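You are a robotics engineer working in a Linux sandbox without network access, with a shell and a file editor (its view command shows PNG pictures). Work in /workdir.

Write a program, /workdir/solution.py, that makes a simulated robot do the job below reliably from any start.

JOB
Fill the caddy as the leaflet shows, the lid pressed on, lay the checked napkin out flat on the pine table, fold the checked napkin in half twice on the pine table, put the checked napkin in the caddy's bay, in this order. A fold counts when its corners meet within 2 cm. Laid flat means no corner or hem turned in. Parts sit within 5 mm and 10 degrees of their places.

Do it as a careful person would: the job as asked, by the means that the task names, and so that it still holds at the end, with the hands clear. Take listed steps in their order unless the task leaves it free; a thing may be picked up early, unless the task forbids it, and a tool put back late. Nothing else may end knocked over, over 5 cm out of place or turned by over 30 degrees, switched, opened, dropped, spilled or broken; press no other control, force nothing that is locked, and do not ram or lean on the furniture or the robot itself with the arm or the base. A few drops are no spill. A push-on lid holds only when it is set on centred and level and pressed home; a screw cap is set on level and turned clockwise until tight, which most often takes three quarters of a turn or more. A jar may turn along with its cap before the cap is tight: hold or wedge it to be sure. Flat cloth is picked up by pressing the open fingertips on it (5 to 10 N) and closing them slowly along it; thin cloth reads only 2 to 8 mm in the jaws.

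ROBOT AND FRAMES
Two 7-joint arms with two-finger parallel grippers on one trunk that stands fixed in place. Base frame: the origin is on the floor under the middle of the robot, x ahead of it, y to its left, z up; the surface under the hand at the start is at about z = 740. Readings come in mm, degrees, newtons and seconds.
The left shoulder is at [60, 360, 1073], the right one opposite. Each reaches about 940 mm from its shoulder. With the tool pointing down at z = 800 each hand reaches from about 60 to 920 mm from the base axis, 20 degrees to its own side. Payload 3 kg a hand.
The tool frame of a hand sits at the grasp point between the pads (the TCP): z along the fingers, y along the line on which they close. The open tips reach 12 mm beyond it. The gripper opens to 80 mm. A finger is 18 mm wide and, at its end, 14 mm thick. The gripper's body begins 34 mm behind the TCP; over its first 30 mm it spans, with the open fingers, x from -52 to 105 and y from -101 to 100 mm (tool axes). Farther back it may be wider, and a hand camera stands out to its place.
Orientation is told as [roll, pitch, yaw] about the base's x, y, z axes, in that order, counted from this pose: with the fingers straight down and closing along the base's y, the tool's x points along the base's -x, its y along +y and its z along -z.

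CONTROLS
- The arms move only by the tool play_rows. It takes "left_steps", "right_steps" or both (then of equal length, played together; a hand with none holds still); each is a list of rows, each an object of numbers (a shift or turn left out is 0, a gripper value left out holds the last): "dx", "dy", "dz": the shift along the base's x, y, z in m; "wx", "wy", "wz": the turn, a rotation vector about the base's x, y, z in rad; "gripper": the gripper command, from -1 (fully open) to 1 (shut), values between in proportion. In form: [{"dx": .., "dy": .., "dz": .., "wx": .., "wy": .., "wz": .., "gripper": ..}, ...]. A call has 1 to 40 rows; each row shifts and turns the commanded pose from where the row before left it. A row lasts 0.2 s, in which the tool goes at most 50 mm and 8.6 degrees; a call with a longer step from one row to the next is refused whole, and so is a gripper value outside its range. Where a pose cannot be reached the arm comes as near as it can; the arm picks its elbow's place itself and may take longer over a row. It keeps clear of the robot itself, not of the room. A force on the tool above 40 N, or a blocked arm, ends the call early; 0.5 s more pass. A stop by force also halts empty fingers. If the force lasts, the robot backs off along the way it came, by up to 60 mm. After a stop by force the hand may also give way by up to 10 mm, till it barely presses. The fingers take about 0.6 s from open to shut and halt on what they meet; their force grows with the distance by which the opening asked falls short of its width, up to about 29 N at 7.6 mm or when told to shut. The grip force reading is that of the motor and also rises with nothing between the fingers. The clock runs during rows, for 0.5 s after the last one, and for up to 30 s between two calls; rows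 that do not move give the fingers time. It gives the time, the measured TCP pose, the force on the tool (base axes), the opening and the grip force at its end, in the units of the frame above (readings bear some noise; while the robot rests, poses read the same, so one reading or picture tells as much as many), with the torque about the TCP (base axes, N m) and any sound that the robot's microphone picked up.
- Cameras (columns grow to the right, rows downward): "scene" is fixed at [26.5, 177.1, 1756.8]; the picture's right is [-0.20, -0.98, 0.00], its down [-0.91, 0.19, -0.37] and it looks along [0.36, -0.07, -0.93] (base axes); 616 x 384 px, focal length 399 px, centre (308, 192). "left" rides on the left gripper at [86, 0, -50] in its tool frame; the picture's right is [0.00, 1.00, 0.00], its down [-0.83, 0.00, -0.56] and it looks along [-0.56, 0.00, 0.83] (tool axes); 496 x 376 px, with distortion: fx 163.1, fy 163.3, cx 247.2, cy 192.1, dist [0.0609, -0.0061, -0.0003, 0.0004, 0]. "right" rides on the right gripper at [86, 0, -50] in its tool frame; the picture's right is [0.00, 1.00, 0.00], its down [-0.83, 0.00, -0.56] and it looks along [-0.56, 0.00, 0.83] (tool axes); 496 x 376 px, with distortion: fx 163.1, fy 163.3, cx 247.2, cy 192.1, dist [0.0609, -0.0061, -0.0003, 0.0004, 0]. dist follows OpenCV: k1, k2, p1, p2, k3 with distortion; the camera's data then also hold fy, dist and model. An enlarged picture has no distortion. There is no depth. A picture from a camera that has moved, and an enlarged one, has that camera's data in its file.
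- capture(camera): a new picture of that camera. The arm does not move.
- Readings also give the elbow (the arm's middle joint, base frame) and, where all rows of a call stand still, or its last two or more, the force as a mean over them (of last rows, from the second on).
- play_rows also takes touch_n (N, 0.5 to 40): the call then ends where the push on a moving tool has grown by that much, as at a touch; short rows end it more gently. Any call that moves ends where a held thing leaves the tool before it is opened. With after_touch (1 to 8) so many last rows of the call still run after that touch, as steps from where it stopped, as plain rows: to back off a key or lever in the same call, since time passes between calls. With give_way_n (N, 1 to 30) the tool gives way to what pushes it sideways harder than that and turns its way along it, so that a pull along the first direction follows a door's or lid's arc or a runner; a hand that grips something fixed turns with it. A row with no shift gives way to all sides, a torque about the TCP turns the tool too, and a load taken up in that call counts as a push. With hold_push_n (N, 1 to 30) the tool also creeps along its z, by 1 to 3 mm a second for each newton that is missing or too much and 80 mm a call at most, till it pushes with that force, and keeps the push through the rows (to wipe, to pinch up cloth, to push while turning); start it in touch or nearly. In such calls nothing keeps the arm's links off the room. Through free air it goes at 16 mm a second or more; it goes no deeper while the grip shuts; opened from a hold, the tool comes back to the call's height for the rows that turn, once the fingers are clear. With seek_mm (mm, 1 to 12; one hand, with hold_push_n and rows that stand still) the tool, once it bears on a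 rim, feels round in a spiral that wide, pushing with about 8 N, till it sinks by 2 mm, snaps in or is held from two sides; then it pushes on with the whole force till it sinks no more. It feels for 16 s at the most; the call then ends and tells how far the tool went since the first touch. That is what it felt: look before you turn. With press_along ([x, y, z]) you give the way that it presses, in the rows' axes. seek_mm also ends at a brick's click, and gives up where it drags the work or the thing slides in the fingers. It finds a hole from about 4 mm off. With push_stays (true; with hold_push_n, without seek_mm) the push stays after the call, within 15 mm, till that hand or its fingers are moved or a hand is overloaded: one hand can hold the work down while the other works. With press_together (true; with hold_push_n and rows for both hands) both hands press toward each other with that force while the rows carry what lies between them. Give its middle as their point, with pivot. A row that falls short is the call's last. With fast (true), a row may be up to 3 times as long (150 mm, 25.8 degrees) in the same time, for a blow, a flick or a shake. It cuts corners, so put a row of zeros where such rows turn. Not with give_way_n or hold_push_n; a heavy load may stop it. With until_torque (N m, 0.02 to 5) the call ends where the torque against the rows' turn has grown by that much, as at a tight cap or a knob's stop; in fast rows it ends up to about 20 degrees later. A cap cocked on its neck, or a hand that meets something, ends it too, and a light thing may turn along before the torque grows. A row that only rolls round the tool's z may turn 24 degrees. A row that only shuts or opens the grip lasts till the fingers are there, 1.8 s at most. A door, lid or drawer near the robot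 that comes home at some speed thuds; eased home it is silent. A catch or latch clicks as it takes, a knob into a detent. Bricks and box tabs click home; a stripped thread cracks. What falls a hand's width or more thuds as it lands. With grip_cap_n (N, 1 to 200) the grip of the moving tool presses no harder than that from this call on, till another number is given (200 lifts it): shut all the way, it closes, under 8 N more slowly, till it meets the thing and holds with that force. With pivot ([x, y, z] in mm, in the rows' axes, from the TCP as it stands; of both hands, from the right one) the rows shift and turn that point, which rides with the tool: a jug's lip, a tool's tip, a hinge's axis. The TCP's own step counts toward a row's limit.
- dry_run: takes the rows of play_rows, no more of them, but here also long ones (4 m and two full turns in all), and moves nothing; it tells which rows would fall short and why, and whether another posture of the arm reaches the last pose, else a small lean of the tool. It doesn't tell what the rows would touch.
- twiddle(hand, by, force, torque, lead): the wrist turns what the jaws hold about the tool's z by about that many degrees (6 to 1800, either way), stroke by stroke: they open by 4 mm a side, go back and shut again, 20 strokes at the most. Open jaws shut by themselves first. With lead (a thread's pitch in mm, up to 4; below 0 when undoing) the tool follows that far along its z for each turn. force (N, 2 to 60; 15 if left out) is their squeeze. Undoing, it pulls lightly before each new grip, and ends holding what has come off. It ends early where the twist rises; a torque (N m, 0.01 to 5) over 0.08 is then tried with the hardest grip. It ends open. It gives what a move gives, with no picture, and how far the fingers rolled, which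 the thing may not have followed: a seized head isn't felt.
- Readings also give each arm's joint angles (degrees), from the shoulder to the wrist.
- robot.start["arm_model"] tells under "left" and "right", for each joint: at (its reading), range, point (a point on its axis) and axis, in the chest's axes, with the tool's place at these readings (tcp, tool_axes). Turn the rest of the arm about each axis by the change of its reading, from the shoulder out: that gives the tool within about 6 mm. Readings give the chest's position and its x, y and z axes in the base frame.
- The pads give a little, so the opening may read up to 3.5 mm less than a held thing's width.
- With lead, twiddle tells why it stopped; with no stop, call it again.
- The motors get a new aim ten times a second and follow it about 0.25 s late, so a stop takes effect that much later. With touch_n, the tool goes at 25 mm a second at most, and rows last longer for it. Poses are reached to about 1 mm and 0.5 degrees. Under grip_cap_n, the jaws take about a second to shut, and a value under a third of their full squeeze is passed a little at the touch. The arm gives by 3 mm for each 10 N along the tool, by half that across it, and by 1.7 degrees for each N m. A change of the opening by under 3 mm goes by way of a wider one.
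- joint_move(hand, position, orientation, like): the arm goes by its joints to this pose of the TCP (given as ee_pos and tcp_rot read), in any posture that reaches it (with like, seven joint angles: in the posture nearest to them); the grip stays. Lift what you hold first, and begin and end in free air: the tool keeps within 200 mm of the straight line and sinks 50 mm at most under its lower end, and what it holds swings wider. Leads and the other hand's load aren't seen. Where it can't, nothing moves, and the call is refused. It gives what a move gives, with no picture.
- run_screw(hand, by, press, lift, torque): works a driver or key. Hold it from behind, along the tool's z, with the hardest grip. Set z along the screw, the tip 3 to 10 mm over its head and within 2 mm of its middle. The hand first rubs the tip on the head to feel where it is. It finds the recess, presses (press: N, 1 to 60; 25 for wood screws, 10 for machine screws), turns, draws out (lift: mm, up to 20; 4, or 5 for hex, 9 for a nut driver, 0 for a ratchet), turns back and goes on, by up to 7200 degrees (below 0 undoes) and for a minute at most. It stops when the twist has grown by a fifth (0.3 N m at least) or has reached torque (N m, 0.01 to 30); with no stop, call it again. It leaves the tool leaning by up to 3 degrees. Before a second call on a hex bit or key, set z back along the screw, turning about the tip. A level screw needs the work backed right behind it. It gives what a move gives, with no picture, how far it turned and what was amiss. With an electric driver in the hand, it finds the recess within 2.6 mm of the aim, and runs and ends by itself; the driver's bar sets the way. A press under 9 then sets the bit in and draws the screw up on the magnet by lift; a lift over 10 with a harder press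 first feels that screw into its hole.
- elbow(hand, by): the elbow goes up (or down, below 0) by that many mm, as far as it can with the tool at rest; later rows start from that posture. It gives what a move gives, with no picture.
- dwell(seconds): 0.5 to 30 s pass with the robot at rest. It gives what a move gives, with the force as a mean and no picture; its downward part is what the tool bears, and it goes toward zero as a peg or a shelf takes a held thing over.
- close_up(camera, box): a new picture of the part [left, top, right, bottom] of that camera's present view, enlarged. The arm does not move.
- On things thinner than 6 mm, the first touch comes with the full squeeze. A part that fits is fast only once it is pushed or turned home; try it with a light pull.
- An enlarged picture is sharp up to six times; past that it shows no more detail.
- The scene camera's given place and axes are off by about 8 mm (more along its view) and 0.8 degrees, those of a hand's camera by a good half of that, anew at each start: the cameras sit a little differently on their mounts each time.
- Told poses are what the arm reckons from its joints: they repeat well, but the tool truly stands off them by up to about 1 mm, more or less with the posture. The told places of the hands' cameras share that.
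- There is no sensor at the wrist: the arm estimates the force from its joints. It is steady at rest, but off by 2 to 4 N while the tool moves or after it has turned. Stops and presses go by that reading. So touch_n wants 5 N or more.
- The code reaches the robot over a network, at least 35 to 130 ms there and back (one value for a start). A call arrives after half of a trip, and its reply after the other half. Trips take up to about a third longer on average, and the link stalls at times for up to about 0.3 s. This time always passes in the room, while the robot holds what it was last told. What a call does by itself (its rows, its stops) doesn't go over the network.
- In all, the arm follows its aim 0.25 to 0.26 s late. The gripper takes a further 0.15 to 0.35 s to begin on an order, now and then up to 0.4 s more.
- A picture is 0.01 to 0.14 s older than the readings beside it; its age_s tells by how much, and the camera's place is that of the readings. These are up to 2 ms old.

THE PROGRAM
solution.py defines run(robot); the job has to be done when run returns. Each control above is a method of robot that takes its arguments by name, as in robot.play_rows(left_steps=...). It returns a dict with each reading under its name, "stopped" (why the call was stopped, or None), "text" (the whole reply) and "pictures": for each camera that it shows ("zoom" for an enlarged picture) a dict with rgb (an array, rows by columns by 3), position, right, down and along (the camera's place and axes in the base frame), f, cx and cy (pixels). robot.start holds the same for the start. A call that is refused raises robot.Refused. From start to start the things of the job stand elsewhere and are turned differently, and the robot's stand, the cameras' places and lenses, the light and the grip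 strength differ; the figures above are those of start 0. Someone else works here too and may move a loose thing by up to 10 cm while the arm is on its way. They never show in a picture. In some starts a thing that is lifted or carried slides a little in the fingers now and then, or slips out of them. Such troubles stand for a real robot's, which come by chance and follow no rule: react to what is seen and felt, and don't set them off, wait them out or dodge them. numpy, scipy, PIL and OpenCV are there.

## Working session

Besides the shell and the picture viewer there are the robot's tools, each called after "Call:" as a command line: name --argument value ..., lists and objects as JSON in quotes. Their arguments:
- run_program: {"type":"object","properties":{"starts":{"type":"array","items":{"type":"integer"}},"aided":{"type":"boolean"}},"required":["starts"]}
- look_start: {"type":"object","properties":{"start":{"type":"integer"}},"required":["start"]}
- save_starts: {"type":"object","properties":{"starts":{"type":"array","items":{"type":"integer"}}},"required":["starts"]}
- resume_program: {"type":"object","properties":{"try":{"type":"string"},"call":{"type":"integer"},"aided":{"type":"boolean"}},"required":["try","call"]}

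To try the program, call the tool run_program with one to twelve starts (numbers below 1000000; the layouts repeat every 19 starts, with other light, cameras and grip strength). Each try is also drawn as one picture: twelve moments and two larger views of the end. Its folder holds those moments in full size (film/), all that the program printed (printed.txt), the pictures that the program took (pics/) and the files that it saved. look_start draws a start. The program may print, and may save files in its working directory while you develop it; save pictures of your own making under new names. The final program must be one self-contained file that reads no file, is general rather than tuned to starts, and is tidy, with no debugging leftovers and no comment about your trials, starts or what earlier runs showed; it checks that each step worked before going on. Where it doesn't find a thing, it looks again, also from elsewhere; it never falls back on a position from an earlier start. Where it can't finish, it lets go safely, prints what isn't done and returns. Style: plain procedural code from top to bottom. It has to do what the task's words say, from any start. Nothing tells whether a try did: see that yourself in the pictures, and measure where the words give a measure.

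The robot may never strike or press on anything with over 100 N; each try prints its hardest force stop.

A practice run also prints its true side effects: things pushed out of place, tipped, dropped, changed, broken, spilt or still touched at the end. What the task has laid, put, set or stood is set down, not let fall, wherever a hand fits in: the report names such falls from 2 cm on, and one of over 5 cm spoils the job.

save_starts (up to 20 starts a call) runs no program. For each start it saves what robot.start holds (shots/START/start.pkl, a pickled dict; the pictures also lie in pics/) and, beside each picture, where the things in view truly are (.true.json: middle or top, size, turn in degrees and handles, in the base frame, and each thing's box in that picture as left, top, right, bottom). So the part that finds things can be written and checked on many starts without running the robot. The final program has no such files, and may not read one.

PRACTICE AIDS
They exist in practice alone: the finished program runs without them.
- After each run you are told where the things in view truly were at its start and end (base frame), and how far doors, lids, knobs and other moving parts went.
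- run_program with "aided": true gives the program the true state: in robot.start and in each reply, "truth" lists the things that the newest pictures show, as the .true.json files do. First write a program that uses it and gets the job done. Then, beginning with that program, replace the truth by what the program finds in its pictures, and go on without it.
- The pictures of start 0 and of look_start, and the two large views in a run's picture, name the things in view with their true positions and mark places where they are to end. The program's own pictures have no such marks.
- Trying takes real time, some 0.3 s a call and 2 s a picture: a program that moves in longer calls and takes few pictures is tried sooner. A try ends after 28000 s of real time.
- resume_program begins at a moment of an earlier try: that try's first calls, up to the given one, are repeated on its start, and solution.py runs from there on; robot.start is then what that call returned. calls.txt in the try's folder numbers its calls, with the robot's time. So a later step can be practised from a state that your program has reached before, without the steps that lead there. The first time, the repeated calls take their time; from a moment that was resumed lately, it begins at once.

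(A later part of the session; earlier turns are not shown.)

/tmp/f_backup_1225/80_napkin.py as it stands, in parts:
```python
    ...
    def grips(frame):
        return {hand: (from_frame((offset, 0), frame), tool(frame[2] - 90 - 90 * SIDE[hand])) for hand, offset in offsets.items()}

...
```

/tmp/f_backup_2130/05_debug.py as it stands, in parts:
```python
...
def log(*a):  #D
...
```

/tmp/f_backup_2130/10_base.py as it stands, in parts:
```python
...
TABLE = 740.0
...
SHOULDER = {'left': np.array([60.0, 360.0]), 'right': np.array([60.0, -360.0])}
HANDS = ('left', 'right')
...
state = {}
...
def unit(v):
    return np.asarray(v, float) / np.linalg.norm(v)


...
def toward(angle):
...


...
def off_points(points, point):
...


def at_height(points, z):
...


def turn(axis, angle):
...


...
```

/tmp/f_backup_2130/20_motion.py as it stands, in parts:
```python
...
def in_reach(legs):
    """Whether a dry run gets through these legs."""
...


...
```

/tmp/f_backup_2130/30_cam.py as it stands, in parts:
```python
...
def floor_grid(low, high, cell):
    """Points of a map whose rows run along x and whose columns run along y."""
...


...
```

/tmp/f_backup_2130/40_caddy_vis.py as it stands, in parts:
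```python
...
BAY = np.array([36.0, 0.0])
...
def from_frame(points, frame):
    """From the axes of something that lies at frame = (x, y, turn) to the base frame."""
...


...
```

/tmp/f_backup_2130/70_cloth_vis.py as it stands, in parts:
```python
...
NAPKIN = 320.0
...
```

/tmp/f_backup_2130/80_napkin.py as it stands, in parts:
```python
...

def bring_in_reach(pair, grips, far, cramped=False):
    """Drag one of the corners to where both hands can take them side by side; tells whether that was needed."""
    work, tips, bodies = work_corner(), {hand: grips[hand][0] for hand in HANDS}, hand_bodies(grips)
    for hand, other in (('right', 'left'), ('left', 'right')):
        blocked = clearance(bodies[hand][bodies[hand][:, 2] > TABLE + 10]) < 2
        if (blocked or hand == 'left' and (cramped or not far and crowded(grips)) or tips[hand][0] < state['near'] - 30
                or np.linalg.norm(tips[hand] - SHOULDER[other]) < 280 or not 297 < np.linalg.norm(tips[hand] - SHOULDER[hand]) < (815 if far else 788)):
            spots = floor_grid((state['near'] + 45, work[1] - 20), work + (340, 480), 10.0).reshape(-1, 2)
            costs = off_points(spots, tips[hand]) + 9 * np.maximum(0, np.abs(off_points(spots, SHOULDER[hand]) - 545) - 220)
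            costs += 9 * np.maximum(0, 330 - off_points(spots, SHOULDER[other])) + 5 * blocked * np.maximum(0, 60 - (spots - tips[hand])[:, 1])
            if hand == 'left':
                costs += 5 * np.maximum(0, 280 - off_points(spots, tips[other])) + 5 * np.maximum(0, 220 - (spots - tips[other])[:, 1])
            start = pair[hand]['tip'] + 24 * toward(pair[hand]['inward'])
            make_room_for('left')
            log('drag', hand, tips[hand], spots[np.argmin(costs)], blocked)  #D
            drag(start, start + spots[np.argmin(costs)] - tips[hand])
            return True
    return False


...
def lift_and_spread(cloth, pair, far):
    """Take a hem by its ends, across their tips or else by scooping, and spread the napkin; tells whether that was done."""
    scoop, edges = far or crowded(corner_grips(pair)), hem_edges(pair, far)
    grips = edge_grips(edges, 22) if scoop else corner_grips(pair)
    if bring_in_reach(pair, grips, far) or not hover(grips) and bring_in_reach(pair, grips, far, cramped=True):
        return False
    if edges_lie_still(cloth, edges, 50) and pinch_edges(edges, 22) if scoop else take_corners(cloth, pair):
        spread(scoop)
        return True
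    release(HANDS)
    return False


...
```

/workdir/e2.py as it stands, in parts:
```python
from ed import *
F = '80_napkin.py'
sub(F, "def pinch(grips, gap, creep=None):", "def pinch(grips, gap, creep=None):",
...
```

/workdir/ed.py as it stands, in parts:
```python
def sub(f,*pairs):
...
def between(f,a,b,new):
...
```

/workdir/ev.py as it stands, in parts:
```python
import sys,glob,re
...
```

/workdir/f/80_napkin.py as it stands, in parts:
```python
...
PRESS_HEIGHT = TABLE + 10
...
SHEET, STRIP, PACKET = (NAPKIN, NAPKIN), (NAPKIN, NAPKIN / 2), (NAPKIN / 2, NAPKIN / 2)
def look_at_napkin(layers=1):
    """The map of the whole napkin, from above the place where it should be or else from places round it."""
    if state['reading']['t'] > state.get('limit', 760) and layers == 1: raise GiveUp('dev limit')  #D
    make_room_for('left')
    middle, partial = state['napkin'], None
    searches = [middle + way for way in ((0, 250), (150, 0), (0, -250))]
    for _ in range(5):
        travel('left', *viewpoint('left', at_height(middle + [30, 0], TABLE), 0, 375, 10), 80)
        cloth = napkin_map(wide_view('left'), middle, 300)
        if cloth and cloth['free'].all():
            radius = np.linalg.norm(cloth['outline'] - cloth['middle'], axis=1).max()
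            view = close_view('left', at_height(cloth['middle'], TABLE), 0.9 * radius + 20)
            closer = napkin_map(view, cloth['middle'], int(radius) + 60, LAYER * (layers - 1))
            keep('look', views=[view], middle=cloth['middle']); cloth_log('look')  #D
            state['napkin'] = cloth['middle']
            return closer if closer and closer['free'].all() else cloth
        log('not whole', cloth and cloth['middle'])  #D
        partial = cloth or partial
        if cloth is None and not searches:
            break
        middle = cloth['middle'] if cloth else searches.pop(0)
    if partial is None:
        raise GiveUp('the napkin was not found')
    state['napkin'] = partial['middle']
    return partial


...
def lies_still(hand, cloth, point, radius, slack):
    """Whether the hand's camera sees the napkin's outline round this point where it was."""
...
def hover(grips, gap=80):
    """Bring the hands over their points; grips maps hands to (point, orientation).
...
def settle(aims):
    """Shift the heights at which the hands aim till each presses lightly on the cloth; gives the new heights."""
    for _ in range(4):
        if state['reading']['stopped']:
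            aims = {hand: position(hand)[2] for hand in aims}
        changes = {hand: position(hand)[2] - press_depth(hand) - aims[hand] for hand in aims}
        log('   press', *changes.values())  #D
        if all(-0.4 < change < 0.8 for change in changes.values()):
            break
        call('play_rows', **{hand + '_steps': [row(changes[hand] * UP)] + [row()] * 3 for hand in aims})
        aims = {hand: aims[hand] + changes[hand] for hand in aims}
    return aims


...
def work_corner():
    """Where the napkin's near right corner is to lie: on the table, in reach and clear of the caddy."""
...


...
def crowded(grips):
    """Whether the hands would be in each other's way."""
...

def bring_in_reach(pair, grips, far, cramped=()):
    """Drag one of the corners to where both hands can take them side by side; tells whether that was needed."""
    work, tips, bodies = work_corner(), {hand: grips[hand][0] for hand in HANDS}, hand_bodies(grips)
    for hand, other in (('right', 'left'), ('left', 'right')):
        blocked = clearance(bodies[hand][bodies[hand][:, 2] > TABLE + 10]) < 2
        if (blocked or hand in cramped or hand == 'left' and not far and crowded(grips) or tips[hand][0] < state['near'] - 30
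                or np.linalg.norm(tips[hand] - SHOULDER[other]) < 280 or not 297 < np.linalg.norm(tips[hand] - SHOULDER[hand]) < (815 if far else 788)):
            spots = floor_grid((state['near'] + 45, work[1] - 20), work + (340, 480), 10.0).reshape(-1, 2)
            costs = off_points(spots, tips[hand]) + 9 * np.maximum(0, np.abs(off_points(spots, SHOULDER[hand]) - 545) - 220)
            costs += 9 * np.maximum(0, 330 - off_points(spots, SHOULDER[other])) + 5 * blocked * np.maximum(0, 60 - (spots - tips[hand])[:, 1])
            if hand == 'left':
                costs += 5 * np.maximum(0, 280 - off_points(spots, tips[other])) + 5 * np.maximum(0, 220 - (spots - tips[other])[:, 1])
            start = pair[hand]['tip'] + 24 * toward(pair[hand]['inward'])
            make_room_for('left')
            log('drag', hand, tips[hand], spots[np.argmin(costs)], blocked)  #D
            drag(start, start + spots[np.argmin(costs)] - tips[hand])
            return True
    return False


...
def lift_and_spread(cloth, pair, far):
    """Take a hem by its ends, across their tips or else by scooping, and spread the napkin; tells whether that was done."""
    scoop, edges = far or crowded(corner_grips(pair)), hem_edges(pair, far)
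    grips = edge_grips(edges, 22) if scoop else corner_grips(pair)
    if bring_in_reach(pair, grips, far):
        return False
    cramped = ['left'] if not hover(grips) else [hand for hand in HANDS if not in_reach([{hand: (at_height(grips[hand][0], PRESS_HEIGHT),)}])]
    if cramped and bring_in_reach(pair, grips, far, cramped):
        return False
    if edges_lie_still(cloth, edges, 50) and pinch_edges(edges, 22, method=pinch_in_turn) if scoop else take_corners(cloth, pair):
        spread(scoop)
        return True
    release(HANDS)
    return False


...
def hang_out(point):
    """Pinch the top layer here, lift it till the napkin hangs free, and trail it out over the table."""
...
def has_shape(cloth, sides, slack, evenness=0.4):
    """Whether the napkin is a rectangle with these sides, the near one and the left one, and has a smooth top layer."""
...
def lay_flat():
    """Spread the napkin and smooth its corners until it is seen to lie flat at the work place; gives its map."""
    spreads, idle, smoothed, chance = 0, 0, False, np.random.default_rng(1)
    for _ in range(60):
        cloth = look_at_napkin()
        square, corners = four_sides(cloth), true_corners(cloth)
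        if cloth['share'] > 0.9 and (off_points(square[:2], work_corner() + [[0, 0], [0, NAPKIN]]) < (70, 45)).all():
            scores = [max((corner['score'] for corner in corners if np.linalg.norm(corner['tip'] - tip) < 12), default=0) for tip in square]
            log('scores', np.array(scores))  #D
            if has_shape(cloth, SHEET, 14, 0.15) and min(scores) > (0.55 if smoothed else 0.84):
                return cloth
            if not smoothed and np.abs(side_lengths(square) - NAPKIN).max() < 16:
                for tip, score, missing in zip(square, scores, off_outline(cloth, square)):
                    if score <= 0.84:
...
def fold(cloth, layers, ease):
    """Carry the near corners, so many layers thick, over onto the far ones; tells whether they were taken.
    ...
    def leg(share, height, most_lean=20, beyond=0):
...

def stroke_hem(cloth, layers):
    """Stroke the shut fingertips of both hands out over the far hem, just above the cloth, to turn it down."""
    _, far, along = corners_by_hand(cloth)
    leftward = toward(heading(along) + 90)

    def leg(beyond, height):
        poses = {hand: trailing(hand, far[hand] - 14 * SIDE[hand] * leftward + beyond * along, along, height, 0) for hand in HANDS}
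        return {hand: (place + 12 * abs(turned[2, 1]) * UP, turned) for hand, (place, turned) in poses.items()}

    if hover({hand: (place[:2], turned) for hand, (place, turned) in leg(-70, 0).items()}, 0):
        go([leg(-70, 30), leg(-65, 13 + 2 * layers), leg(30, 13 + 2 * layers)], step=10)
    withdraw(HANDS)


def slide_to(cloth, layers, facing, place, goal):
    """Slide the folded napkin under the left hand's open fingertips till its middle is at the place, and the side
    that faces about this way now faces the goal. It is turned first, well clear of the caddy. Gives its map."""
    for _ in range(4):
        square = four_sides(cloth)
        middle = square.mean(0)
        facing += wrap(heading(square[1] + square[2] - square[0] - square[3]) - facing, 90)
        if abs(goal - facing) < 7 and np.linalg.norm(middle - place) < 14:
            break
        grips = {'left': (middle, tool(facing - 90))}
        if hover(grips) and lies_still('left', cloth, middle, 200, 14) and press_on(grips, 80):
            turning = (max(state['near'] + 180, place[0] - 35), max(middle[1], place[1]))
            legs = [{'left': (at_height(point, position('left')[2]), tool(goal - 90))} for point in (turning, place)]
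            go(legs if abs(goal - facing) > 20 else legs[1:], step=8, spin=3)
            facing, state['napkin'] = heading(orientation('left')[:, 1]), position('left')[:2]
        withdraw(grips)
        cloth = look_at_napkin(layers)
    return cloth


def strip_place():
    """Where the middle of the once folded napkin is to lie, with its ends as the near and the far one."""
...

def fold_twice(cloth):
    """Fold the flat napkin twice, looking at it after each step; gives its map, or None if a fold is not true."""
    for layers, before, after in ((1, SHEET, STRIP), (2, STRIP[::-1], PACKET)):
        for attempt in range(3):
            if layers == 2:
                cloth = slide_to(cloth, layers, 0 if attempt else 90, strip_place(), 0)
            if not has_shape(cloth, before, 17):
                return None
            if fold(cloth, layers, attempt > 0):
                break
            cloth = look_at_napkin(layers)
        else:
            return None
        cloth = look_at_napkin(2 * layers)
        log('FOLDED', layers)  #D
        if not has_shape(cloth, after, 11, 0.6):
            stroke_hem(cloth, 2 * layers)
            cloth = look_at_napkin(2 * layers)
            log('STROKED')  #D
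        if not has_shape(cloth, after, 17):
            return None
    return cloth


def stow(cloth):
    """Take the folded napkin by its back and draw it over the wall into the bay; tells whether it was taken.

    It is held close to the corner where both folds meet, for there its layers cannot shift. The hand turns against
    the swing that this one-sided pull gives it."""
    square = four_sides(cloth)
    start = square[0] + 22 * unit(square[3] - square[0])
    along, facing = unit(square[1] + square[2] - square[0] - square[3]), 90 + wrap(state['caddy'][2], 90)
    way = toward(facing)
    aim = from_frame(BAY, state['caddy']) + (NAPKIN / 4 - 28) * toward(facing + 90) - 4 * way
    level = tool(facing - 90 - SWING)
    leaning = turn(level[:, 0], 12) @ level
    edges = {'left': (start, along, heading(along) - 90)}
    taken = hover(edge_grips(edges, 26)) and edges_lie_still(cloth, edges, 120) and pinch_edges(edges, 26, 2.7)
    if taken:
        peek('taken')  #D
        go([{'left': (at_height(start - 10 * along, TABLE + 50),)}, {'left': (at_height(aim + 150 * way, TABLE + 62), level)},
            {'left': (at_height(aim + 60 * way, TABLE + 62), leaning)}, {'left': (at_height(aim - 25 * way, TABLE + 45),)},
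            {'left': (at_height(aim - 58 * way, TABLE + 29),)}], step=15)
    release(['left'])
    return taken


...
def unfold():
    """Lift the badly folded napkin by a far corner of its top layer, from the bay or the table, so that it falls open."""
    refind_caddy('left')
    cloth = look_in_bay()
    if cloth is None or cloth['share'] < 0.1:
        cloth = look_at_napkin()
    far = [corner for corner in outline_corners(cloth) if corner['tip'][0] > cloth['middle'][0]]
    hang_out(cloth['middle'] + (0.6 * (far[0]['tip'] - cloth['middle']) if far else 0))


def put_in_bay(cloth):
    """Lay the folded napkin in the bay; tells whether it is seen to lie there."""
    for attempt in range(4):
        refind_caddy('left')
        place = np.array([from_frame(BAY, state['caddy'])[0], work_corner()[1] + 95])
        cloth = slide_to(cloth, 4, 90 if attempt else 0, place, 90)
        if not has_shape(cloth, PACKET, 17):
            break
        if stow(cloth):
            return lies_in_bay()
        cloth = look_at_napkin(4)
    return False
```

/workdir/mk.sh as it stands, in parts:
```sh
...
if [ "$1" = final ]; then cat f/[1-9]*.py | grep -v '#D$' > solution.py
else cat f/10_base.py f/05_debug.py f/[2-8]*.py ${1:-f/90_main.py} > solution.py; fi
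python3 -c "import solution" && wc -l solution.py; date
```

```bash
cd /workdir && python3 - <<'E'
from ed import *
F='80_napkin.py'
sub(F,"""    if bring_in_reach(pair, grips, far):
        return False
    cramped = ['left'] if not hover(grips) else [hand for hand in HANDS if not in_reach([{hand: (at_height(grips[hand][0], PRESS_HEIGHT),)}])]
    if cramped and bring_in_reach(pair, grips, far, cramped):
        return False
""","""    if bring_in_reach(pair, grips, far) or not hover(grips) and bring_in_reach(pair, grips, far, cramped=True):
        return False
""","def bring_in_reach(pair, grips, far, cramped=()):","def bring_in_reach(pair, grips, far, cramped=False):")
between(F,"        if (blocked or hand in cramped","            spots = floor_grid((state['near'] + 45","""        tip_reach, wrist_reach = off_points([tips[hand], tips[hand] - 210 * grips[hand][1][:2, 2]], SHOULDER[hand])
        if (blocked or hand == 'left' and (cramped or not far and crowded(grips)) or tips[hand][0] < state['near'] - 30
                or np.linalg.norm(tips[hand] - SHOULDER[other]) < 280 or not 297 < tip_reach < 815 or wrist_reach > 789):
""")
E
grep -h "still left" -B3 runs/066_start167/log.txt | cut -c1-200 | tail -40; python3 ev.py 066_start167
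```

```text
--
 480.2    #334 L[563.1,246.6,1039.2][-0.1,15.0,0.2] F[0.5,-1.6,-1.1] g79.7 j-12,5,24  {'stops so far': '2, the hardest at 40 N'}
 480.2 TRUE look [[601,174,741],[609,185,755],[613,165,744],[607,180,742]] 0.26 760.0
 483.6    #337 L[528.3,246.7,819.8][0.1,0.2,-86.3] F[0.9,-0.5,-0.4] g79.7 j-12,18,23  {'stops so far': '2, the hardest at 40 N'}
 483.6    still left 733 [6.0,7.0,18.0]
--
 487.5 TRUE look [[601,174,741],[609,185,755],[613,165,744],[607,180,742]] 0.26 760.0
 487.5 QUAD [[454.0,161.0],[441.0,322.0],[604.0,333.0],[614.0,168.0]] [161.0,164.0,165.0,160.0] [2.0,2.0,4.0,4.0] 4.49 0.26 weave 0.52
 489.8    #343 L[475.6,168.7,820.3][1.6,-0.2,3.8] F[1.2,-2.0,-1.0] g79.7 j-1,16,23  {'stops so far': '2, the hardest at 40 N'}
 489.8    still left 244 [2.0,3.0,3.0]
--
 559.6 pairs 73f:460,541-519,247 47f:463,545-519,247 27n:392,487-519,247 10n:463,545-431,275
 563.1    #390 L[459.5,529.7,819.9][-1.7,0.4,-79.4] F[2.7,0.8,-0.6] g79.9 j-41,12,16  {'stops so far': '2, the hardest at 40 N'}
 568.4    #391 R[513.4,259.8,819.4][1.9,0.0,100.8] F[-0.9,0.2,-1.0] g80.0 j41,62,20  {'stops so far': '2, the hardest at 40 N'}
 568.4    still left 92 [4.0,5.66,10.64]
--
 611.5    #416 L[593.0,324.7,820.7][-2.1,-0.2,-138.5] F[0.9,2.0,0.7] g79.6 j-20,25,22 R[397.6,148.5,819.2][2.2,0.0,42.0] F[-0.8,-3.4,1.4] g79.9 j22,38,34  {'stops so far': '2, the hardest at 40 N'}
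 611.5    elbow right [22.0,38.0,34.0,113.0,-31.0,38.0,33.0] [273.0, -222.0, 1278.2]
 612.7    #417   {'right hand out of reach, approached as far as the arm can': 'row 1', 'stops so far': '2, the hardest at 40 N'}
 612.7    still left 112 [1.41,2.0,4.0]
--
 634.1 pairs 49f:601,343-387,148 30f:596,333-381,147 25n:377,464-381,147 22n:377,464-381,147
 639.4    #436 L[588.0,336.2,821.1][-2.1,0.5,-138.1] F[-0.1,1.5,0.9] g79.4 j-21,24,22  {'stops so far': '2, the hardest at 40 N'}
 643.5    #437 L[587.6,337.1,820.8][-2.1,0.5,-137.9] F[1.4,1.5,0.5] g79.4 j-21,24,22 R[391.9,159.3,820.6][1.7,0.1,42.3] F[-0.9,-1.8,1.7] g80.0 j42,33,14  {'stops so far': '2, the hardest at 40 N'}
 643.5    still left 113 [2.0,2.0,3.0]
--
 665.9 pairs 38f:594,350-382,152 36f:591,340-377,154 33n:376,464-377,154 28n:376,464-377,154
 671.3    #457 L[582.0,344.2,820.1][-1.9,0.1,-137.5] F[-0.2,2.2,0.8] g79.7 j-22,23,22  {'stops so far': '2, the hardest at 40 N'}
 675.4    #458 R[383.8,162.8,821.2][1.8,0.0,42.9] F[-1.0,-2.2,1.9] g80.0 j42,33,15  {'stops so far': '2, the hardest at 40 N'}
 675.4    still left 114 [2.0,2.0,3.44]
--
 697.6 pairs 40f:592,353-376,155 17n:377,465-374,166 11n:517,418-389,312 8n:376,462-372,162
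 703.0    #477 L[579.3,349.0,818.9][-2.2,-0.1,-137.5] F[-0.1,1.9,1.2] g80.0 j-23,23,23  {'stops so far': '2, the hardest at 40 N'}
 707.3    #478 R[379.6,164.1,821.2][2.0,-0.2,42.4] F[-0.7,-3.2,0.1] g80.0 j45,33,13  {'stops so far': '2, the hardest at 40 N'}
 707.3    still left 113 [1.41,2.0,3.0]
--
 729.0 pairs 43f:587,359-377,158 30f:583,351-370,157 26n:377,465-370,157 23n:377,465-370,157
 734.5    #497 L[574.4,352.4,818.9][-1.9,0.0,-136.1] F[0.8,2.3,0.0] g80.0 j-24,23,23  {'stops so far': '2, the hardest at 40 N'}
 738.8    #498 R[381.9,167.4,820.8][1.8,0.1,43.8] F[-1.0,-1.6,1.5] g79.4 j45,33,12  {'stops so far': '2, the hardest at 40 N'}
 738.8    still left 115 [2.0,2.83,3.0]
066_start167 FILLED@183 <34> <34> |77n dragR <31> |79n dragR <30> |52n p2/2f333 h147 <95> sc <97> sc FLAT@301 p2/2f338 <50> F1 <50> p3/2f302 <26> F2 <26> stroked <26> <26> <26> <26> p3f457 p2f732 <24> |55f dragR <24> |73f p2/2f434 h157 <42> |120f p0/2f535 <39> |49f p0/2f528 <38> |38f p0/2f521 <36> |40f p0/2f519 <36> |43f p0/2f514 <35> |41f p3e346 GIVEUP@798
```

```bash
cd /workdir && grep -n "^BAY\|^CADDY_HALF\|^WELL_FLOOR" f/*.py && python3 - <<'E'
from ed import *
F='80_napkin.py'
sub(F,'''It is turned first, well clear of the caddy. Gives its map."""''','''It is turned first, well clear of the caddy.

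    Gives its map, or None if it would not turn."""''',
"lies_still('left', cloth, middle, 200, 14)","lies_still('left', cloth, middle, 200, 25)",
"""        cloth = look_at_napkin(layers)
    return cloth


def strip_place""","""        cloth = look_at_napkin(layers)
    return cloth if abs(goal - facing) < 20 else None


def strip_place""")
between(F,'def fold_twice(','def stow(','''def fold_twice(cloth):
    """Fold the flat napkin twice, looking at it after each step; gives its map, or None if a fold is not true."""
    for layers, before in ((1, SHEET), (2, STRIP[::-1])):
        for attempt in range(3):
            if layers == 2:
                cloth = slide_to(cloth, layers, 0 if attempt else 90, strip_place(), 0)
            if not cloth or not has_shape(cloth, before, 17):
                return None
            if fold(cloth, layers, attempt > 0):
                break
            cloth = look_at_napkin(layers)
        else:
            return None
        cloth = look_at_napkin(2 * layers)
        log('FOLDED', layers)  #D
        if layers == 1 and not has_shape(cloth, STRIP, 11, 0.6):
            stroke_hem(cloth)
            cloth = look_at_napkin(2)
            log('STROKED')  #D
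            if not has_shape(cloth, STRIP, 17):
                return None
    return cloth if has_shape(cloth, PACKET, 14, 0.7) else None


''')
sub(F,"def stroke_hem(cloth, layers):","def stroke_hem(cloth):","leg(-65, 13 + 2 * layers), leg(30, 13 + 2 * layers)","leg(-65, 17), leg(30, 17)",
"""    aim = from_frame(BAY, state['caddy']) + (NAPKIN / 4 - 28) * toward(facing + 90) - 4 * way
""","""    end = from_frame(BAY, state['caddy']) + (NAPKIN / 4 - 28) * toward(facing + 90) - 63 * way
    back = unit(start - end)
""",
"""{'left': (at_height(aim + 150 * way, TABLE + 62), level)},
            {'left': (at_height(aim + 60 * way, TABLE + 62), leaning)}, {'left': (at_height(aim - 25 * way, TABLE + 45),)},
            {'left': (at_height(aim - 58 * way, TABLE + 29),)}], step=15)""","""{'left': (at_height(end + 210 * back, TABLE + 62), level)},
            {'left': (at_height(end + 120 * back, TABLE + 62), leaning)}, {'left': (at_height(end + 33 * back, TABLE + 45),)},
            {'left': (at_height(end, TABLE + 29),)}], step=15)""",
"""The hand turns against
    the swing that this one-sided pull gives it.""","""The hand pulls aslant
    and turns against the swing that this one-sided pull gives it.""",
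"place = np.array([from_frame(BAY, state['caddy'])[0], work_corner()[1] + 95])","place = np.array([from_frame(BAY, state['caddy'])[0] + 50, work_corner()[1] + 95])",
"        if not has_shape(cloth, PACKET, 17):\n            break","        if not cloth or not has_shape(cloth, PACKET, 17):\n            break",
"""        cloth = look_at_napkin()
    far = [corner""","""        cloth = look_at_napkin()
    far = [corner""",
"    hang_out(cloth['middle'] + (0.6 * (far[0]['tip'] - cloth['middle']) if far else 0))","    if cloth['share'] < 0.8:\n        hang_out(cloth['middle'] + (0.6 * (far[0]['tip'] - cloth['middle']) if far else 0))",
"state.get('limit', 760)","state.get('limit', 800)")
sub('90_main.py',"range(4)","range(6)")
E
sed -n '/^def carry_height/,/^def /p' f/60_fill.py; ./mk.sh; python3 chk.py | grep -v "unused local"
```

```text
f/40_caddy_vis.py:4:CADDY_HALF = np.array([147.0, 111.0])
f/40_caddy_vis.py:6:BAY = np.array([36.0, 0.0])
f/60_fill.py:4:WELL_FLOOR = TABLE + 6
def carry_height(name, start, end):
    """How high the held part's base must be to pass over all that lies between two places."""
    way = np.linspace(start[:2], end[:2], 30)
    tops = [base[2] + HEIGHT[other] for other, (base, _) in known_parts().items()
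            if np.linalg.norm(way - base[:2], axis=1).min() < 65]
    return max(tops + [TABLE + 30]) + 12


def carry(hand, name, target):
1903 solution.py
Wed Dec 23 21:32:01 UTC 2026
unused time
longest line 349
```

Call:
run_program --starts '[210,211,212,213,214,215,216,217,218,219,220,221]' --aided true

```text
start 210: the program ran to its end; ended at 852 s after 555 calls; force stops 6, the hardest at 41 N; side effects: none; picture: runs/067_start210/film.png
truly, at the start (base frame, mm): supper caddy middle [545.0, -141.0, 755.0], turned -90.0 degrees; chili shaker middle [321.0, 58.0, 772.0], turned 103.0 degrees; salt shaker middle [382.0, -105.0, 784.0], turned 91.0 degrees; pepper shaker middle [314.0, -112.0, 772.0], turned -141.0 degrees; butter pot middle [313.0, -287.0, 766.0], turned 71.0 degrees; butter pot lid middle [403.0, -339.0, 753.0], turned -16.0 degrees; checked napkin middle [534.0, 210.0, 755.0], its own corners [[571.0, 241.0, 741.0], [617.0, 161.0, 756.0], [542.0, 89.0, 741.0], [450.0, 322.0, 741.0]], 33% lying open; pine table top [695.0, 150.0, 740.0], turned 90.0 degrees; caddy's bay top [545.0, -105.0, 746.0], turned 90.0 degrees; shaker board middle [369.0, -111.0, 746.0], turned -92.0 degrees; caddy leaflet middle [917.0, 127.0, 873.0], turned -91.0 degrees
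truly, at the end (base frame, mm): supper caddy middle [545.0, -141.0, 755.0], turned -90.0 degrees; chili shaker middle [523.0, -252.0, 778.0], turned 54.0 degrees; salt shaker middle [625.0, -252.0, 778.0], turned 61.0 degrees; pepper shaker middle [573.0, -253.0, 778.0], turned -171.0 degrees; butter pot middle [471.0, -252.0, 767.0], turned 144.0 degrees; butter pot lid middle [471.0, -252.0, 795.0], turned -5.0 degrees; checked napkin middle [440.0, 249.0, 750.0], its own corners [[434.0, 268.0, 761.0], [392.0, 103.0, 741.0], [510.0, 95.0, 753.0], [463.0, 231.0, 749.0]], 30% lying open; pine table top [695.0, 150.0, 740.0], turned 90.0 degrees; caddy's bay top [545.0, -105.0, 746.0], turned 90.0 degrees
Not done: dev limit

start 211: the program ran to its end; ended at 847 s after 604 calls; force stops 0; side effects: none; picture: runs/067_start211/film.png
truly, at the start (base frame, mm): supper caddy middle [595.0, -91.0, 755.0], turned -90.0 degrees; chili shaker middle [404.0, 106.0, 772.0], turned -128.0 degrees; salt shaker middle [391.0, -84.0, 784.0], turned -106.0 degrees; pepper shaker middle [396.0, 16.0, 784.0], turned 89.0 degrees; butter pot middle [401.0, -182.0, 773.0], turned -91.0 degrees; butter pot lid middle [376.0, -304.0, 760.0], turned -53.0 degrees; checked napkin middle [495.0, 226.0, 755.0], its own corners [[524.0, 254.0, 740.0], [596.0, 212.0, 752.0], [490.0, 101.0, 741.0], [365.0, 300.0, 742.0]], 38% lying open; pine table top [745.0, 200.0, 740.0], turned 90.0 degrees; caddy's bay top [595.0, -55.0, 746.0], turned 90.0 degrees; shaker board middle [402.0, -122.0, 746.0], turned -91.0 degrees
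truly, at the end (base frame, mm): supper caddy middle [595.0, -91.0, 755.0], turned -90.0 degrees; chili shaker middle [572.0, -202.0, 778.0], turned -159.0 degrees; salt shaker middle [675.0, -202.0, 778.0], turned -115.0 degrees; pepper shaker middle [623.0, -202.0, 778.0], turned 58.0 degrees; butter pot middle [520.0, -200.0, 767.0], turned -71.0 degrees; butter pot lid middle [520.0, -200.0, 795.0], turned -44.0 degrees; checked napkin middle [534.0, 347.0, 748.0], its own corners [[407.0, 506.0, 741.0], [555.0, 297.0, 746.0], [660.0, 229.0, 744.0], [621.0, 413.0, 741.0]], 37% lying open; pine table top [745.0, 200.0, 740.0], turned 90.0 degrees; caddy's bay top [595.0, -55.0, 746.0], turned 90.0 degrees
Not done: dev limit

start 212: the program ran to its end; ended at 431 s after 317 calls; force stops 0; side effects: none; picture: runs/067_start212/film.png
truly, at the start (base frame, mm): supper caddy middle [495.0, -141.0, 755.0], turned -90.0 degrees; chili shaker middle [322.0, 65.0, 772.0], turned -96.0 degrees; salt shaker middle [391.0, 61.0, 772.0], turned 69.0 degrees; pepper shaker middle [338.0, -220.0, 784.0], turned -128.0 degrees; butter pot middle [319.0, -25.0, 773.0], turned -136.0 degrees; butter pot lid middle [260.0, -232.0, 760.0], turned 118.0 degrees; checked napkin middle [430.0, 166.0, 754.0], its own corners [[460.0, 203.0, 741.0], [522.0, 127.0, 752.0], [435.0, 25.0, 743.0], [324.0, 224.0, 741.0]], 35% lying open; pine table top [645.0, 150.0, 740.0], turned 90.0 degrees; caddy's bay top [495.0, -105.0, 746.0], turned 90.0 degrees; shaker board middle [320.0, -145.0, 746.0], turned -94.0 degrees; caddy leaflet middle [890.0, 122.0, 873.0], turned -86.0 degrees
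truly, at the end (base frame, mm): supper caddy middle [495.0, -141.0, 755.0], turned -90.0 degrees; chili shaker middle [350.0, -70.0, 768.0], turned 127.0 degrees; salt shaker middle [574.0, -252.0, 778.0], turned 49.0 degrees; pepper shaker middle [522.0, -252.0, 778.0], turned -147.0 degrees; butter pot middle [556.0, -96.0, 767.0], turned 150.0 degrees; butter pot lid middle [260.0, -232.0, 760.0], turned 118.0 degrees; checked napkin middle [429.0, 165.0, 754.0], its own corners [[460.0, 203.0, 741.0], [522.0, 127.0, 752.0], [451.0, 16.0, 741.0], [324.0, 224.0, 741.0]], 38% lying open; pine table top [645.0, 150.0, 740.0], turned 90.0 degrees; caddy's bay top [495.0, -105.0, 746.0], turned 90.0 degrees
Not done: the chili is not in its place in the caddy

start 213: the program ran to its end; ended at 820 s after 511 calls; force stops 4, the hardest at 40 N; side effects: none; picture: runs/067_start213/film.png
truly, at the start (base frame, mm): supper caddy middle [544.0, -106.0, 755.0], turned -87.0 degrees; chili shaker middle [367.0, 45.0, 784.0], turned -90.0 degrees; salt shaker middle [376.0, -69.0, 784.0], turned 171.0 degrees; pepper shaker middle [312.0, 57.0, 772.0], turned -54.0 degrees; butter pot middle [427.0, 111.0, 761.0], turned -26.0 degrees; butter pot lid middle [351.0, -190.0, 765.0], turned -166.0 degrees; checked napkin middle [549.0, 302.0, 755.0], its own corners [[588.0, 322.0, 741.0], [623.0, 239.0, 742.0], [554.0, 177.0, 742.0], [468.0, 418.0, 741.0]], 36% lying open; pine table top [695.0, 200.0, 740.0], turned 90.0 degrees; caddy's bay top [542.0, -70.0, 746.0], turned 93.0 degrees; shaker board middle [367.0, -87.0, 746.0], turned -90.0 degrees
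truly, at the end (base frame, mm): supper caddy middle [544.0, -106.0, 755.0], turned -87.0 degrees; chili shaker middle [526.0, -218.0, 778.0], turned -120.0 degrees; salt shaker middle [628.0, -213.0, 778.0], turned 140.0 degrees; pepper shaker middle [577.0, -216.0, 778.0], turned -54.0 degrees; butter pot middle [475.0, -220.0, 767.0], turned -19.0 degrees; butter pot lid middle [475.0, -220.0, 795.0], turned -175.0 degrees; checked napkin middle [576.0, 294.0, 742.0], its own corners [[412.0, 450.0, 741.0], [691.0, 429.0, 741.0], [723.0, 142.0, 757.0], [433.0, 140.0, 741.0]], 96% lying open; pine table top [695.0, 200.0, 740.0], turned 90.0 degrees; caddy's bay top [542.0, -70.0, 746.0], turned 93.0 degrees
Not done: dev limit

start 214: the program ran to its end; ended at 831 s after 540 calls; force stops 1, the hardest at 40 N; side effects: none; picture: runs/067_start214/film.png
truly, at the start (base frame, mm): supper caddy middle [586.0, -82.0, 755.0], turned -90.0 degrees; chili shaker middle [466.0, 111.0, 772.0], turned 49.0 degrees; salt shaker middle [445.0, -19.0, 784.0], turned -90.0 degrees; pepper shaker middle [363.0, -53.0, 772.0], turned 53.0 degrees; butter pot middle [364.0, -135.0, 767.0], turned -29.0 degrees; butter pot lid middle [466.0, -292.0, 753.0], turned -117.0 degrees; checked napkin middle [552.0, 244.0, 755.0], its own corners [[589.0, 281.0, 741.0], [639.0, 206.0, 747.0], [578.0, 123.0, 741.0], [431.0, 329.0, 744.0]], 37% lying open; pine table top [745.0, 200.0, 740.0], turned 90.0 degrees; caddy's bay top [586.0, -46.0, 746.0], turned 90.0 degrees; shaker board middle [420.0, -85.0, 746.0], turned -90.0 degrees
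truly, at the end (base frame, mm): supper caddy middle [586.0, -82.0, 755.0], turned -90.0 degrees; chili shaker middle [563.0, -194.0, 778.0], turned 19.0 degrees; salt shaker middle [665.0, -194.0, 778.0], turned -110.0 degrees; pepper shaker middle [614.0, -194.0, 778.0], turned 22.0 degrees; butter pot middle [511.0, -193.0, 767.0], turned -18.0 degrees; butter pot lid middle [511.0, -193.0, 795.0], turned -107.0 degrees; checked napkin middle [471.0, 286.0, 743.0], its own corners [[360.0, 484.0, 747.0], [398.0, 204.0, 758.0], [575.0, 88.0, 741.0], [657.0, 385.0, 741.0]], 81% lying open; pine table top [745.0, 200.0, 740.0], turned 90.0 degrees; caddy's bay top [586.0, -46.0, 746.0], turned 90.0 degrees
Not done: dev limit

start 215: the program ran to its end; ended at 943 s after 605 calls; force stops 5, the hardest at 40 N; side effects: none; picture: runs/067_start215/film.png
truly, at the start (base frame, mm): supper caddy middle [547.0, -150.0, 755.0], turned -93.0 degrees; chili shaker middle [305.0, 29.0, 772.0], turned -173.0 degrees; salt shaker middle [362.0, -202.0, 784.0], turned -150.0 degrees; pepper shaker middle [432.0, -343.0, 772.0], turned 155.0 degrees; butter pot middle [365.0, -359.0, 761.0], turned -88.0 degrees; butter pot lid middle [345.0, -131.0, 765.0], turned -79.0 degrees; checked napkin middle [552.0, 226.0, 757.0], its own corners [[584.0, 255.0, 741.0], [640.0, 205.0, 759.0], [558.0, 131.0, 741.0], [460.0, 323.0, 744.0]], 32% lying open; pine table top [695.0, 150.0, 740.0], turned 90.0 degrees; caddy's bay top [549.0, -114.0, 746.0], turned 87.0 degrees; caddy leaflet middle [899.0, 110.0, 873.0], turned -108.0 degrees; shaker board middle [353.0, -150.0, 746.0], turned -92.0 degrees
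truly, at the end (base frame, mm): supper caddy middle [548.0, -150.0, 755.0], turned -93.0 degrees; chili shaker middle [520.0, -260.0, 778.0], turned 137.0 degrees; salt shaker middle [621.0, -265.0, 778.0], turned 171.0 degrees; pepper shaker middle [569.0, -263.0, 778.0], turned 164.0 degrees; butter pot middle [466.0, -257.0, 767.0], turned 45.0 degrees; butter pot lid middle [466.0, -257.0, 795.0], turned -109.0 degrees; checked napkin middle [542.0, -117.0, 749.0], its own corners [[602.0, -34.0, 753.0], [610.0, -32.0, 750.0], [612.0, -30.0, 751.0], [606.0, -29.0, 753.0]], 25% lying open; pine table top [695.0, 150.0, 740.0], turned 90.0 degrees; caddy's bay top [549.0, -114.0, 746.0], turned 87.0 degrees

start 216: the program ran to its end; ended at 871 s after 538 calls; force stops 4, the hardest at 40 N; side effects: none; picture: runs/067_start216/film.png
truly, at the start (base frame, mm): supper caddy middle [545.0, -41.0, 755.0], turned -90.0 degrees; chili shaker middle [378.0, 22.0, 784.0], turned -17.0 degrees; salt shaker middle [401.0, -70.0, 784.0], turned -13.0 degrees; pepper shaker middle [398.0, 147.0, 772.0], turned 16.0 degrees; butter pot middle [346.0, -175.0, 773.0], turned 81.0 degrees; butter pot lid middle [430.0, -245.0, 753.0], turned -72.0 degrees; checked napkin middle [533.0, 320.0, 757.0], its own corners [[563.0, 353.0, 741.0], [618.0, 285.0, 741.0], [550.0, 189.0, 741.0], [442.0, 408.0, 741.0]], 32% lying open; pine table top [695.0, 250.0, 740.0], turned 90.0 degrees; caddy's bay top [545.0, -5.0, 746.0], turned 90.0 degrees; shaker board middle [370.0, -35.0, 746.0], turned -90.0 degrees
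truly, at the end (base frame, mm): supper caddy middle [545.0, -41.0, 755.0], turned -90.0 degrees; chili shaker middle [522.0, -152.0, 778.0], turned -46.0 degrees; salt shaker middle [625.0, -151.0, 778.0], turned -32.0 degrees; pepper shaker middle [573.0, -153.0, 778.0], turned 46.0 degrees; butter pot middle [470.0, -151.0, 767.0], turned 102.0 degrees; butter pot lid middle [470.0, -151.0, 795.0], turned -63.0 degrees; checked napkin middle [440.0, 327.0, 745.0], its own corners [[558.0, 304.0, 752.0], [380.0, 135.0, 741.0], [561.0, 394.0, 741.0], [429.0, 525.0, 760.0]], 49% lying open; pine table top [695.0, 250.0, 740.0], turned 90.0 degrees; caddy's bay top [545.0, -5.0, 746.0], turned 90.0 degrees
Not done: dev limit

start 217: the program ran to its end; ended at 829 s after 533 calls; force stops 2, the hardest at 40 N; side effects: none; picture: runs/067_start217/film.png
truly, at the start (base frame, mm): supper caddy middle [545.0, -91.0, 755.0], turned -90.0 degrees; chili shaker middle [323.0, 92.0, 772.0], turned 6.0 degrees; salt shaker middle [316.0, -39.0, 772.0], turned -146.0 degrees; pepper shaker middle [397.0, -79.0, 784.0], turned 127.0 degrees; butter pot middle [403.0, -287.0, 761.0], turned 41.0 degrees; butter pot lid middle [394.0, -216.0, 765.0], turned -94.0 degrees; checked napkin middle [556.0, 272.0, 756.0], its own corners [[591.0, 308.0, 741.0], [641.0, 222.0, 767.0], [581.0, 155.0, 741.0], [453.0, 373.0, 741.0]], 35% lying open; pine table top [695.0, 200.0, 740.0], turned 90.0 degrees; caddy's bay top [545.0, -55.0, 746.0], turned 90.0 degrees; shaker board middle [370.0, -85.0, 746.0], turned -90.0 degrees; caddy leaflet middle [904.0, 130.0, 873.0], turned -93.0 degrees
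truly, at the end (base frame, mm): supper caddy middle [545.0, -91.0, 755.0], turned -90.0 degrees; chili shaker middle [523.0, -201.0, 778.0], turned -33.0 degrees; salt shaker middle [624.0, -201.0, 778.0], turned -126.0 degrees; pepper shaker middle [574.0, -201.0, 778.0], turned 107.0 degrees; butter pot middle [470.0, -200.0, 767.0], turned 41.0 degrees; butter pot lid middle [470.0, -200.0, 795.0], turned -94.0 degrees; checked napkin middle [541.0, -54.0, 750.0], its own corners [[605.0, 31.0, 751.0], [597.0, 30.0, 760.0], [613.0, 27.0, 760.0], [609.0, 31.0, 747.0]], 25% lying open; pine table top [695.0, 200.0, 740.0], turned 90.0 degrees; caddy's bay top [545.0, -55.0, 746.0], turned 90.0 degrees

start 218: the program ran to its end; ended at 840 s after 505 calls; force stops 0; side effects: none; picture: runs/067_start218/film.png
truly, at the start (base frame, mm): supper caddy middle [547.0, -180.0, 755.0], turned -89.0 degrees; chili shaker middle [340.0, -301.0, 784.0], turned -38.0 degrees; salt shaker middle [390.0, 18.0, 772.0], turned 2.0 degrees; pepper shaker middle [315.0, -132.0, 772.0], turned -142.0 degrees; butter pot middle [341.0, -221.0, 773.0], turned 76.0 degrees; butter pot lid middle [420.0, -393.0, 753.0], turned 169.0 degrees; checked napkin middle [467.0, 129.0, 755.0], its own corners [[508.0, 154.0, 741.0], [553.0, 84.0, 753.0], [498.0, 14.0, 741.0], [358.0, 227.0, 741.0]], 35% lying open; pine table top [695.0, 100.0, 740.0], turned 90.0 degrees; caddy's bay top [546.0, -144.0, 746.0], turned 91.0 degrees; shaker board middle [370.0, -185.0, 746.0], turned -90.0 degrees; caddy leaflet middle [865.0, 54.0, 873.0], turned -88.0 degrees
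truly, at the end (base frame, mm): supper caddy middle [547.0, -180.0, 755.0], turned -89.0 degrees; chili shaker middle [527.0, -292.0, 778.0], turned -38.0 degrees; salt shaker middle [630.0, -290.0, 778.0], turned -38.0 degrees; pepper shaker middle [577.0, -292.0, 778.0], turned -177.0 degrees; butter pot middle [475.0, -293.0, 767.0], turned 178.0 degrees; butter pot lid middle [475.0, -293.0, 795.0], turned 143.0 degrees; checked napkin middle [547.0, 175.0, 742.0], its own corners [[705.0, 18.0, 741.0], [700.0, 318.0, 765.0], [386.0, 338.0, 741.0], [421.0, 65.0, 749.0]], 97% lying open; pine table top [695.0, 100.0, 740.0], turned 90.0 degrees; caddy's bay top [546.0, -144.0, 746.0], turned 91.0 degrees
Not done: dev limit

start 219: the program ran to its end; ended at 419 s after 285 calls; force stops 0; side effects: none; picture: runs/067_start219/film.png
truly, at the start (base frame, mm): supper caddy middle [543.0, -201.0, 755.0], turned -88.0 degrees; chili shaker middle [422.0, 23.0, 772.0], turned -87.0 degrees; salt shaker middle [366.0, 25.0, 756.0], turned -178.0 degrees; pepper shaker middle [311.0, -310.0, 772.0], turned -152.0 degrees; butter pot middle [369.0, -399.0, 761.0], turned 124.0 degrees; butter pot lid middle [340.0, -207.0, 765.0], turned -13.0 degrees; checked napkin middle [534.0, 144.0, 756.0], its own corners [[560.0, 173.0, 740.0], [602.0, 145.0, 759.0], [515.0, 40.0, 741.0], [441.0, 237.0, 741.0]], 33% lying open; pine table top [695.0, 100.0, 740.0], turned 90.0 degrees; caddy's bay top [542.0, -165.0, 746.0], turned 92.0 degrees; shaker board middle [370.0, -185.0, 746.0], turned -90.0 degrees; caddy leaflet middle [866.0, 28.0, 873.0], turned -110.0 degrees
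truly, at the end (base frame, mm): supper caddy middle [509.0, -198.0, 755.0], turned -85.0 degrees; chili shaker middle [541.0, -421.0, 772.0], turned -146.0 degrees; salt shaker middle [537.0, -149.0, 778.0], turned 155.0 degrees; pepper shaker middle [311.0, -310.0, 772.0], turned -152.0 degrees; butter pot middle [369.0, -399.0, 761.0], turned 124.0 degrees; butter pot lid middle [330.0, -210.0, 765.0], turned -9.0 degrees; checked napkin middle [534.0, 144.0, 756.0], its own corners [[560.0, 173.0, 740.0], [602.0, 145.0, 759.0], [515.0, 40.0, 741.0], [441.0, 237.0, 741.0]], 33% lying open; pine table top [695.0, 100.0, 740.0], turned 90.0 degrees; caddy's bay top [506.0, -162.0, 746.0], turned 95.0 degrees
Not done: the salt is not in its place in the caddy

start 220: the program ran to its end; ended at 819 s after 521 calls; force stops 0; side effects: none; picture: runs/067_start220/film.png
truly, at the start (base frame, mm): supper caddy middle [539.0, -142.0, 755.0], turned -91.0 degrees; chili shaker middle [361.0, -102.0, 784.0], turned 6.0 degrees; salt shaker middle [423.0, 100.0, 772.0], turned 8.0 degrees; pepper shaker middle [346.0, 122.0, 772.0], turned -148.0 degrees; butter pot middle [311.0, -161.0, 766.0], turned 103.0 degrees; butter pot lid middle [350.0, -264.0, 762.0], turned -145.0 degrees; checked napkin middle [519.0, 257.0, 758.0], its own corners [[552.0, 281.0, 741.0], [615.0, 217.0, 769.0], [587.0, 200.0, 747.0], [391.0, 348.0, 746.0]], 28% lying open; pine table top [695.0, 200.0, 740.0], turned 90.0 degrees; caddy's bay top [540.0, -106.0, 746.0], turned 89.0 degrees; shaker board middle [369.0, -99.0, 746.0], turned -89.0 degrees; caddy leaflet middle [900.0, 192.0, 873.0], turned -73.0 degrees
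truly, at the end (base frame, mm): supper caddy middle [539.0, -142.0, 755.0], turned -91.0 degrees; chili shaker middle [514.0, -253.0, 778.0], turned -24.0 degrees; salt shaker middle [617.0, -254.0, 778.0], turned -32.0 degrees; pepper shaker middle [565.0, -254.0, 778.0], turned 162.0 degrees; butter pot middle [461.0, -251.0, 767.0], turned 124.0 degrees; butter pot lid middle [461.0, -251.0, 795.0], turned -133.0 degrees; checked napkin middle [437.0, 413.0, 750.0], its own corners [[520.0, 326.0, 741.0], [464.0, 399.0, 756.0], [492.0, 377.0, 768.0], [506.0, 379.0, 742.0]], 19% lying open; pine table top [695.0, 200.0, 740.0], turned 90.0 degrees; caddy's bay top [540.0, -106.0, 746.0], turned 89.0 degrees
Not done: dev limit

start 221: the program ran to its end; ended at 453 s after 361 calls; force stops 2, the hardest at 40 N; side effects: none; picture: runs/067_start221/film.png
truly, at the start (base frame, mm): supper caddy middle [595.0, -41.0, 755.0], turned -89.0 degrees; chili shaker middle [451.0, 182.0, 772.0], turned 135.0 degrees; salt shaker middle [417.0, -239.0, 772.0], turned 16.0 degrees; pepper shaker middle [367.0, 113.0, 772.0], turned -115.0 degrees; butter pot middle [399.0, -27.0, 773.0], turned 13.0 degrees; butter pot lid middle [432.0, -105.0, 765.0], turned 83.0 degrees; checked napkin middle [608.0, 323.0, 755.0], its own corners [[644.0, 355.0, 741.0], [705.0, 296.0, 762.0], [588.0, 259.0, 741.0], [535.0, 434.0, 742.0]], 32% lying open; pine table top [745.0, 250.0, 740.0], turned 90.0 degrees; caddy's bay top [595.0, -5.0, 746.0], turned 91.0 degrees; shaker board middle [424.0, -21.0, 746.0], turned -89.0 degrees
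truly, at the end (base frame, mm): supper caddy middle [595.0, -41.0, 755.0], turned -89.0 degrees; chili shaker middle [574.0, -153.0, 778.0], turned 105.0 degrees; salt shaker middle [675.0, -150.0, 778.0], turned 15.0 degrees; pepper shaker middle [625.0, -152.0, 778.0], turned -155.0 degrees; butter pot middle [599.0, 4.0, 767.0], turned 74.0 degrees; butter pot lid middle [521.0, -152.0, 775.0], turned 58.0 degrees; checked napkin middle [608.0, 323.0, 755.0], its own corners [[644.0, 355.0, 741.0], [705.0, 296.0, 762.0], [588.0, 259.0, 741.0], [535.0, 434.0, 742.0]], 32% lying open; pine table top [745.0, 250.0, 740.0], turned 90.0 degrees; caddy's bay top [595.0, -5.0, 746.0], turned 91.0 degrees
Not done: the lid is not in its place in the caddy
```

```bash
cd /workdir && python3 ev.py 067
```

```text
067_start210 FILLED@216 <33> <33> |81n p2/2f396 h144 <93> sc |118f p2/0f641 <94> sc <96> sc FLAT@328 p2/2f328 <50> F1 <50> p2/2f307 <26> F2 <26> p2f570 <41> |24n p3/2f394 h157 <62> |65f p2/2f590 h134 <93> sc <95> sc FLAT@629 p2/2f334 <49> F1 <48> p3/2f311 <26> F2 <26> p2f526 <39> |30n p3/2e370 h135 GIVEUP@845

067_start211 FILLED@429 <38> <38> |63n p2/2e324 h135 <90> sc |121f dragR <71> |9n p2/2e344 h139 <87> sc |124f p2/0f607 <86> |79f p2/0f606 <87> |74f dragR <74> |49n p2/2e319 h145 <84> |111f p2/2f620 h142LOST <23> |- p2e353 GIVEUP@845

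067_start212 GIVEUP@425

067_start213 FILLED@181 <36> <36> |73n p2/2f413 h150 <96> sc <97> sc FLAT@261 p2/2f326 <50> F1 <49> p2/3f303 <26> F2 <26> p2f544 <53> |17n p3/2f400 h135 <60> |64f p2/2f586 h122 <71> |75f dragL <48> |32n p2/2e321 h119 <78> |76f p1/2f650 h143 <95> sc <96> |52n p2/2f394 h153 <92> sc GIVEUP@815

067_start214 FILLED@172 <37> <37> |30n p2/2e386 h134 <91> sc |112f p2/1f620 <90> sc |94f p2/0f625 <92> sc <94> sc |113f p2/2f646 h148 <97> sc <97> sc FLAT@414 p2/2f340 <50> F1 <50> <50> <50> <50> <50> p2f578 <24> |23f dragR <25> |56f dragL <24> |34f dragR <28> |50f p2/2f562 h119 <28> |24n p2/2e321 h120 <47> |52f p2/2f565 h148 GIVEUP@823

067_start215 FILLED@193 <32> <32> |22n p2/2f407 h133 <91> sc |119f p2/2f641 h150 <97> sc <97> sc |113f p2/2f707 h155 <91> sc |83n p1/2e348 h152 <95> sc <97> sc FLAT@457 p2/2f335 <50> F1 <50> p3/2f342 <27> F2 <27> p2f588 <37> |22n p4/2e375 h131 <59> |120f p2/2f671 h153 <96> sc FLAT@746 p2/2f328 <49> F1 <49> p4/2f343 <26> F2 <26> p2f552 DONE@939

067_start216 FILLED@188 <32> <32> |81n p2/2f388 h149 <95> sc <96> sc FLAT@267 p2/2f328 <48> F1 <50> stroked <49> p2/2f309 <25> F2 <25> p3f548 <21> |11n dragR <21> |15n dragL <22> |7n dragR <21> |17n dragL <22> |8n dragR <21> |19n p2e369 <27> |17n dragR <28> |23n p2/3f394 h156 <46> |82f dragL <38> |23n p3/2e335 h156 <28> |35f dragL <30> |31f p2/2f666 h157 GIVEUP@863

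067_start217 FILLED@181 <35> <35> |59n p2/2f399 h143 <92> sc |110f dragR <75> |79f p2/0f631 <73> |55f p2/0f627 <73> |48f p2/2e342 h143 <86> sc |111f p2/0f626 <86> |72f dragR <71> |49n p0/2e337 <72> |50n p2/3e325 h144 <89> sc |101f p2/2f635 h149 <96> sc <97> sc FLAT@639 p2/2f334 <50> F1 <50> p3/4f303 <25> F2 <25> p3f522 DONE@824

067_start218 FILLED@233 <35> <35> |65n p2/2e339 h149 <95> sc <96> sc FLAT@316 p2/2f346 <50> F1 <49> p3/10f331 <26> F2 <26> p2f575 <38> |28n dragR <38> |30n p2/2e382 h157 <23> |9n p3/2e373 h156 <27> |48f p2/2f348 h123 <71> |102f p3e334 <40> |45n p1/8e374 h157 <75> |81f p2/2f638 h135 GIVEUP@832

067_start219 GIVEUP@415

067_start220 FILLED@193 <28> <28> |33n p0/2e348 <27> |22n p2/0f358 <26> |27n p2/2f374 h156 <86> |122f p0/0f633 <84> |74f p2/0f620 <84> |72f p2/2f622 h150 <97> sc <97> sc |121f p2/0f697 <94> sc |83f dragR <80> |62f p2/2f638 h152 <98> sc <98> sc FLAT@641 p2/2f337 <50> F1 <48> p2/2f312 <27> F2 <27> p3f540 GIVEUP@816

067_start221 GIVEUP@448
```

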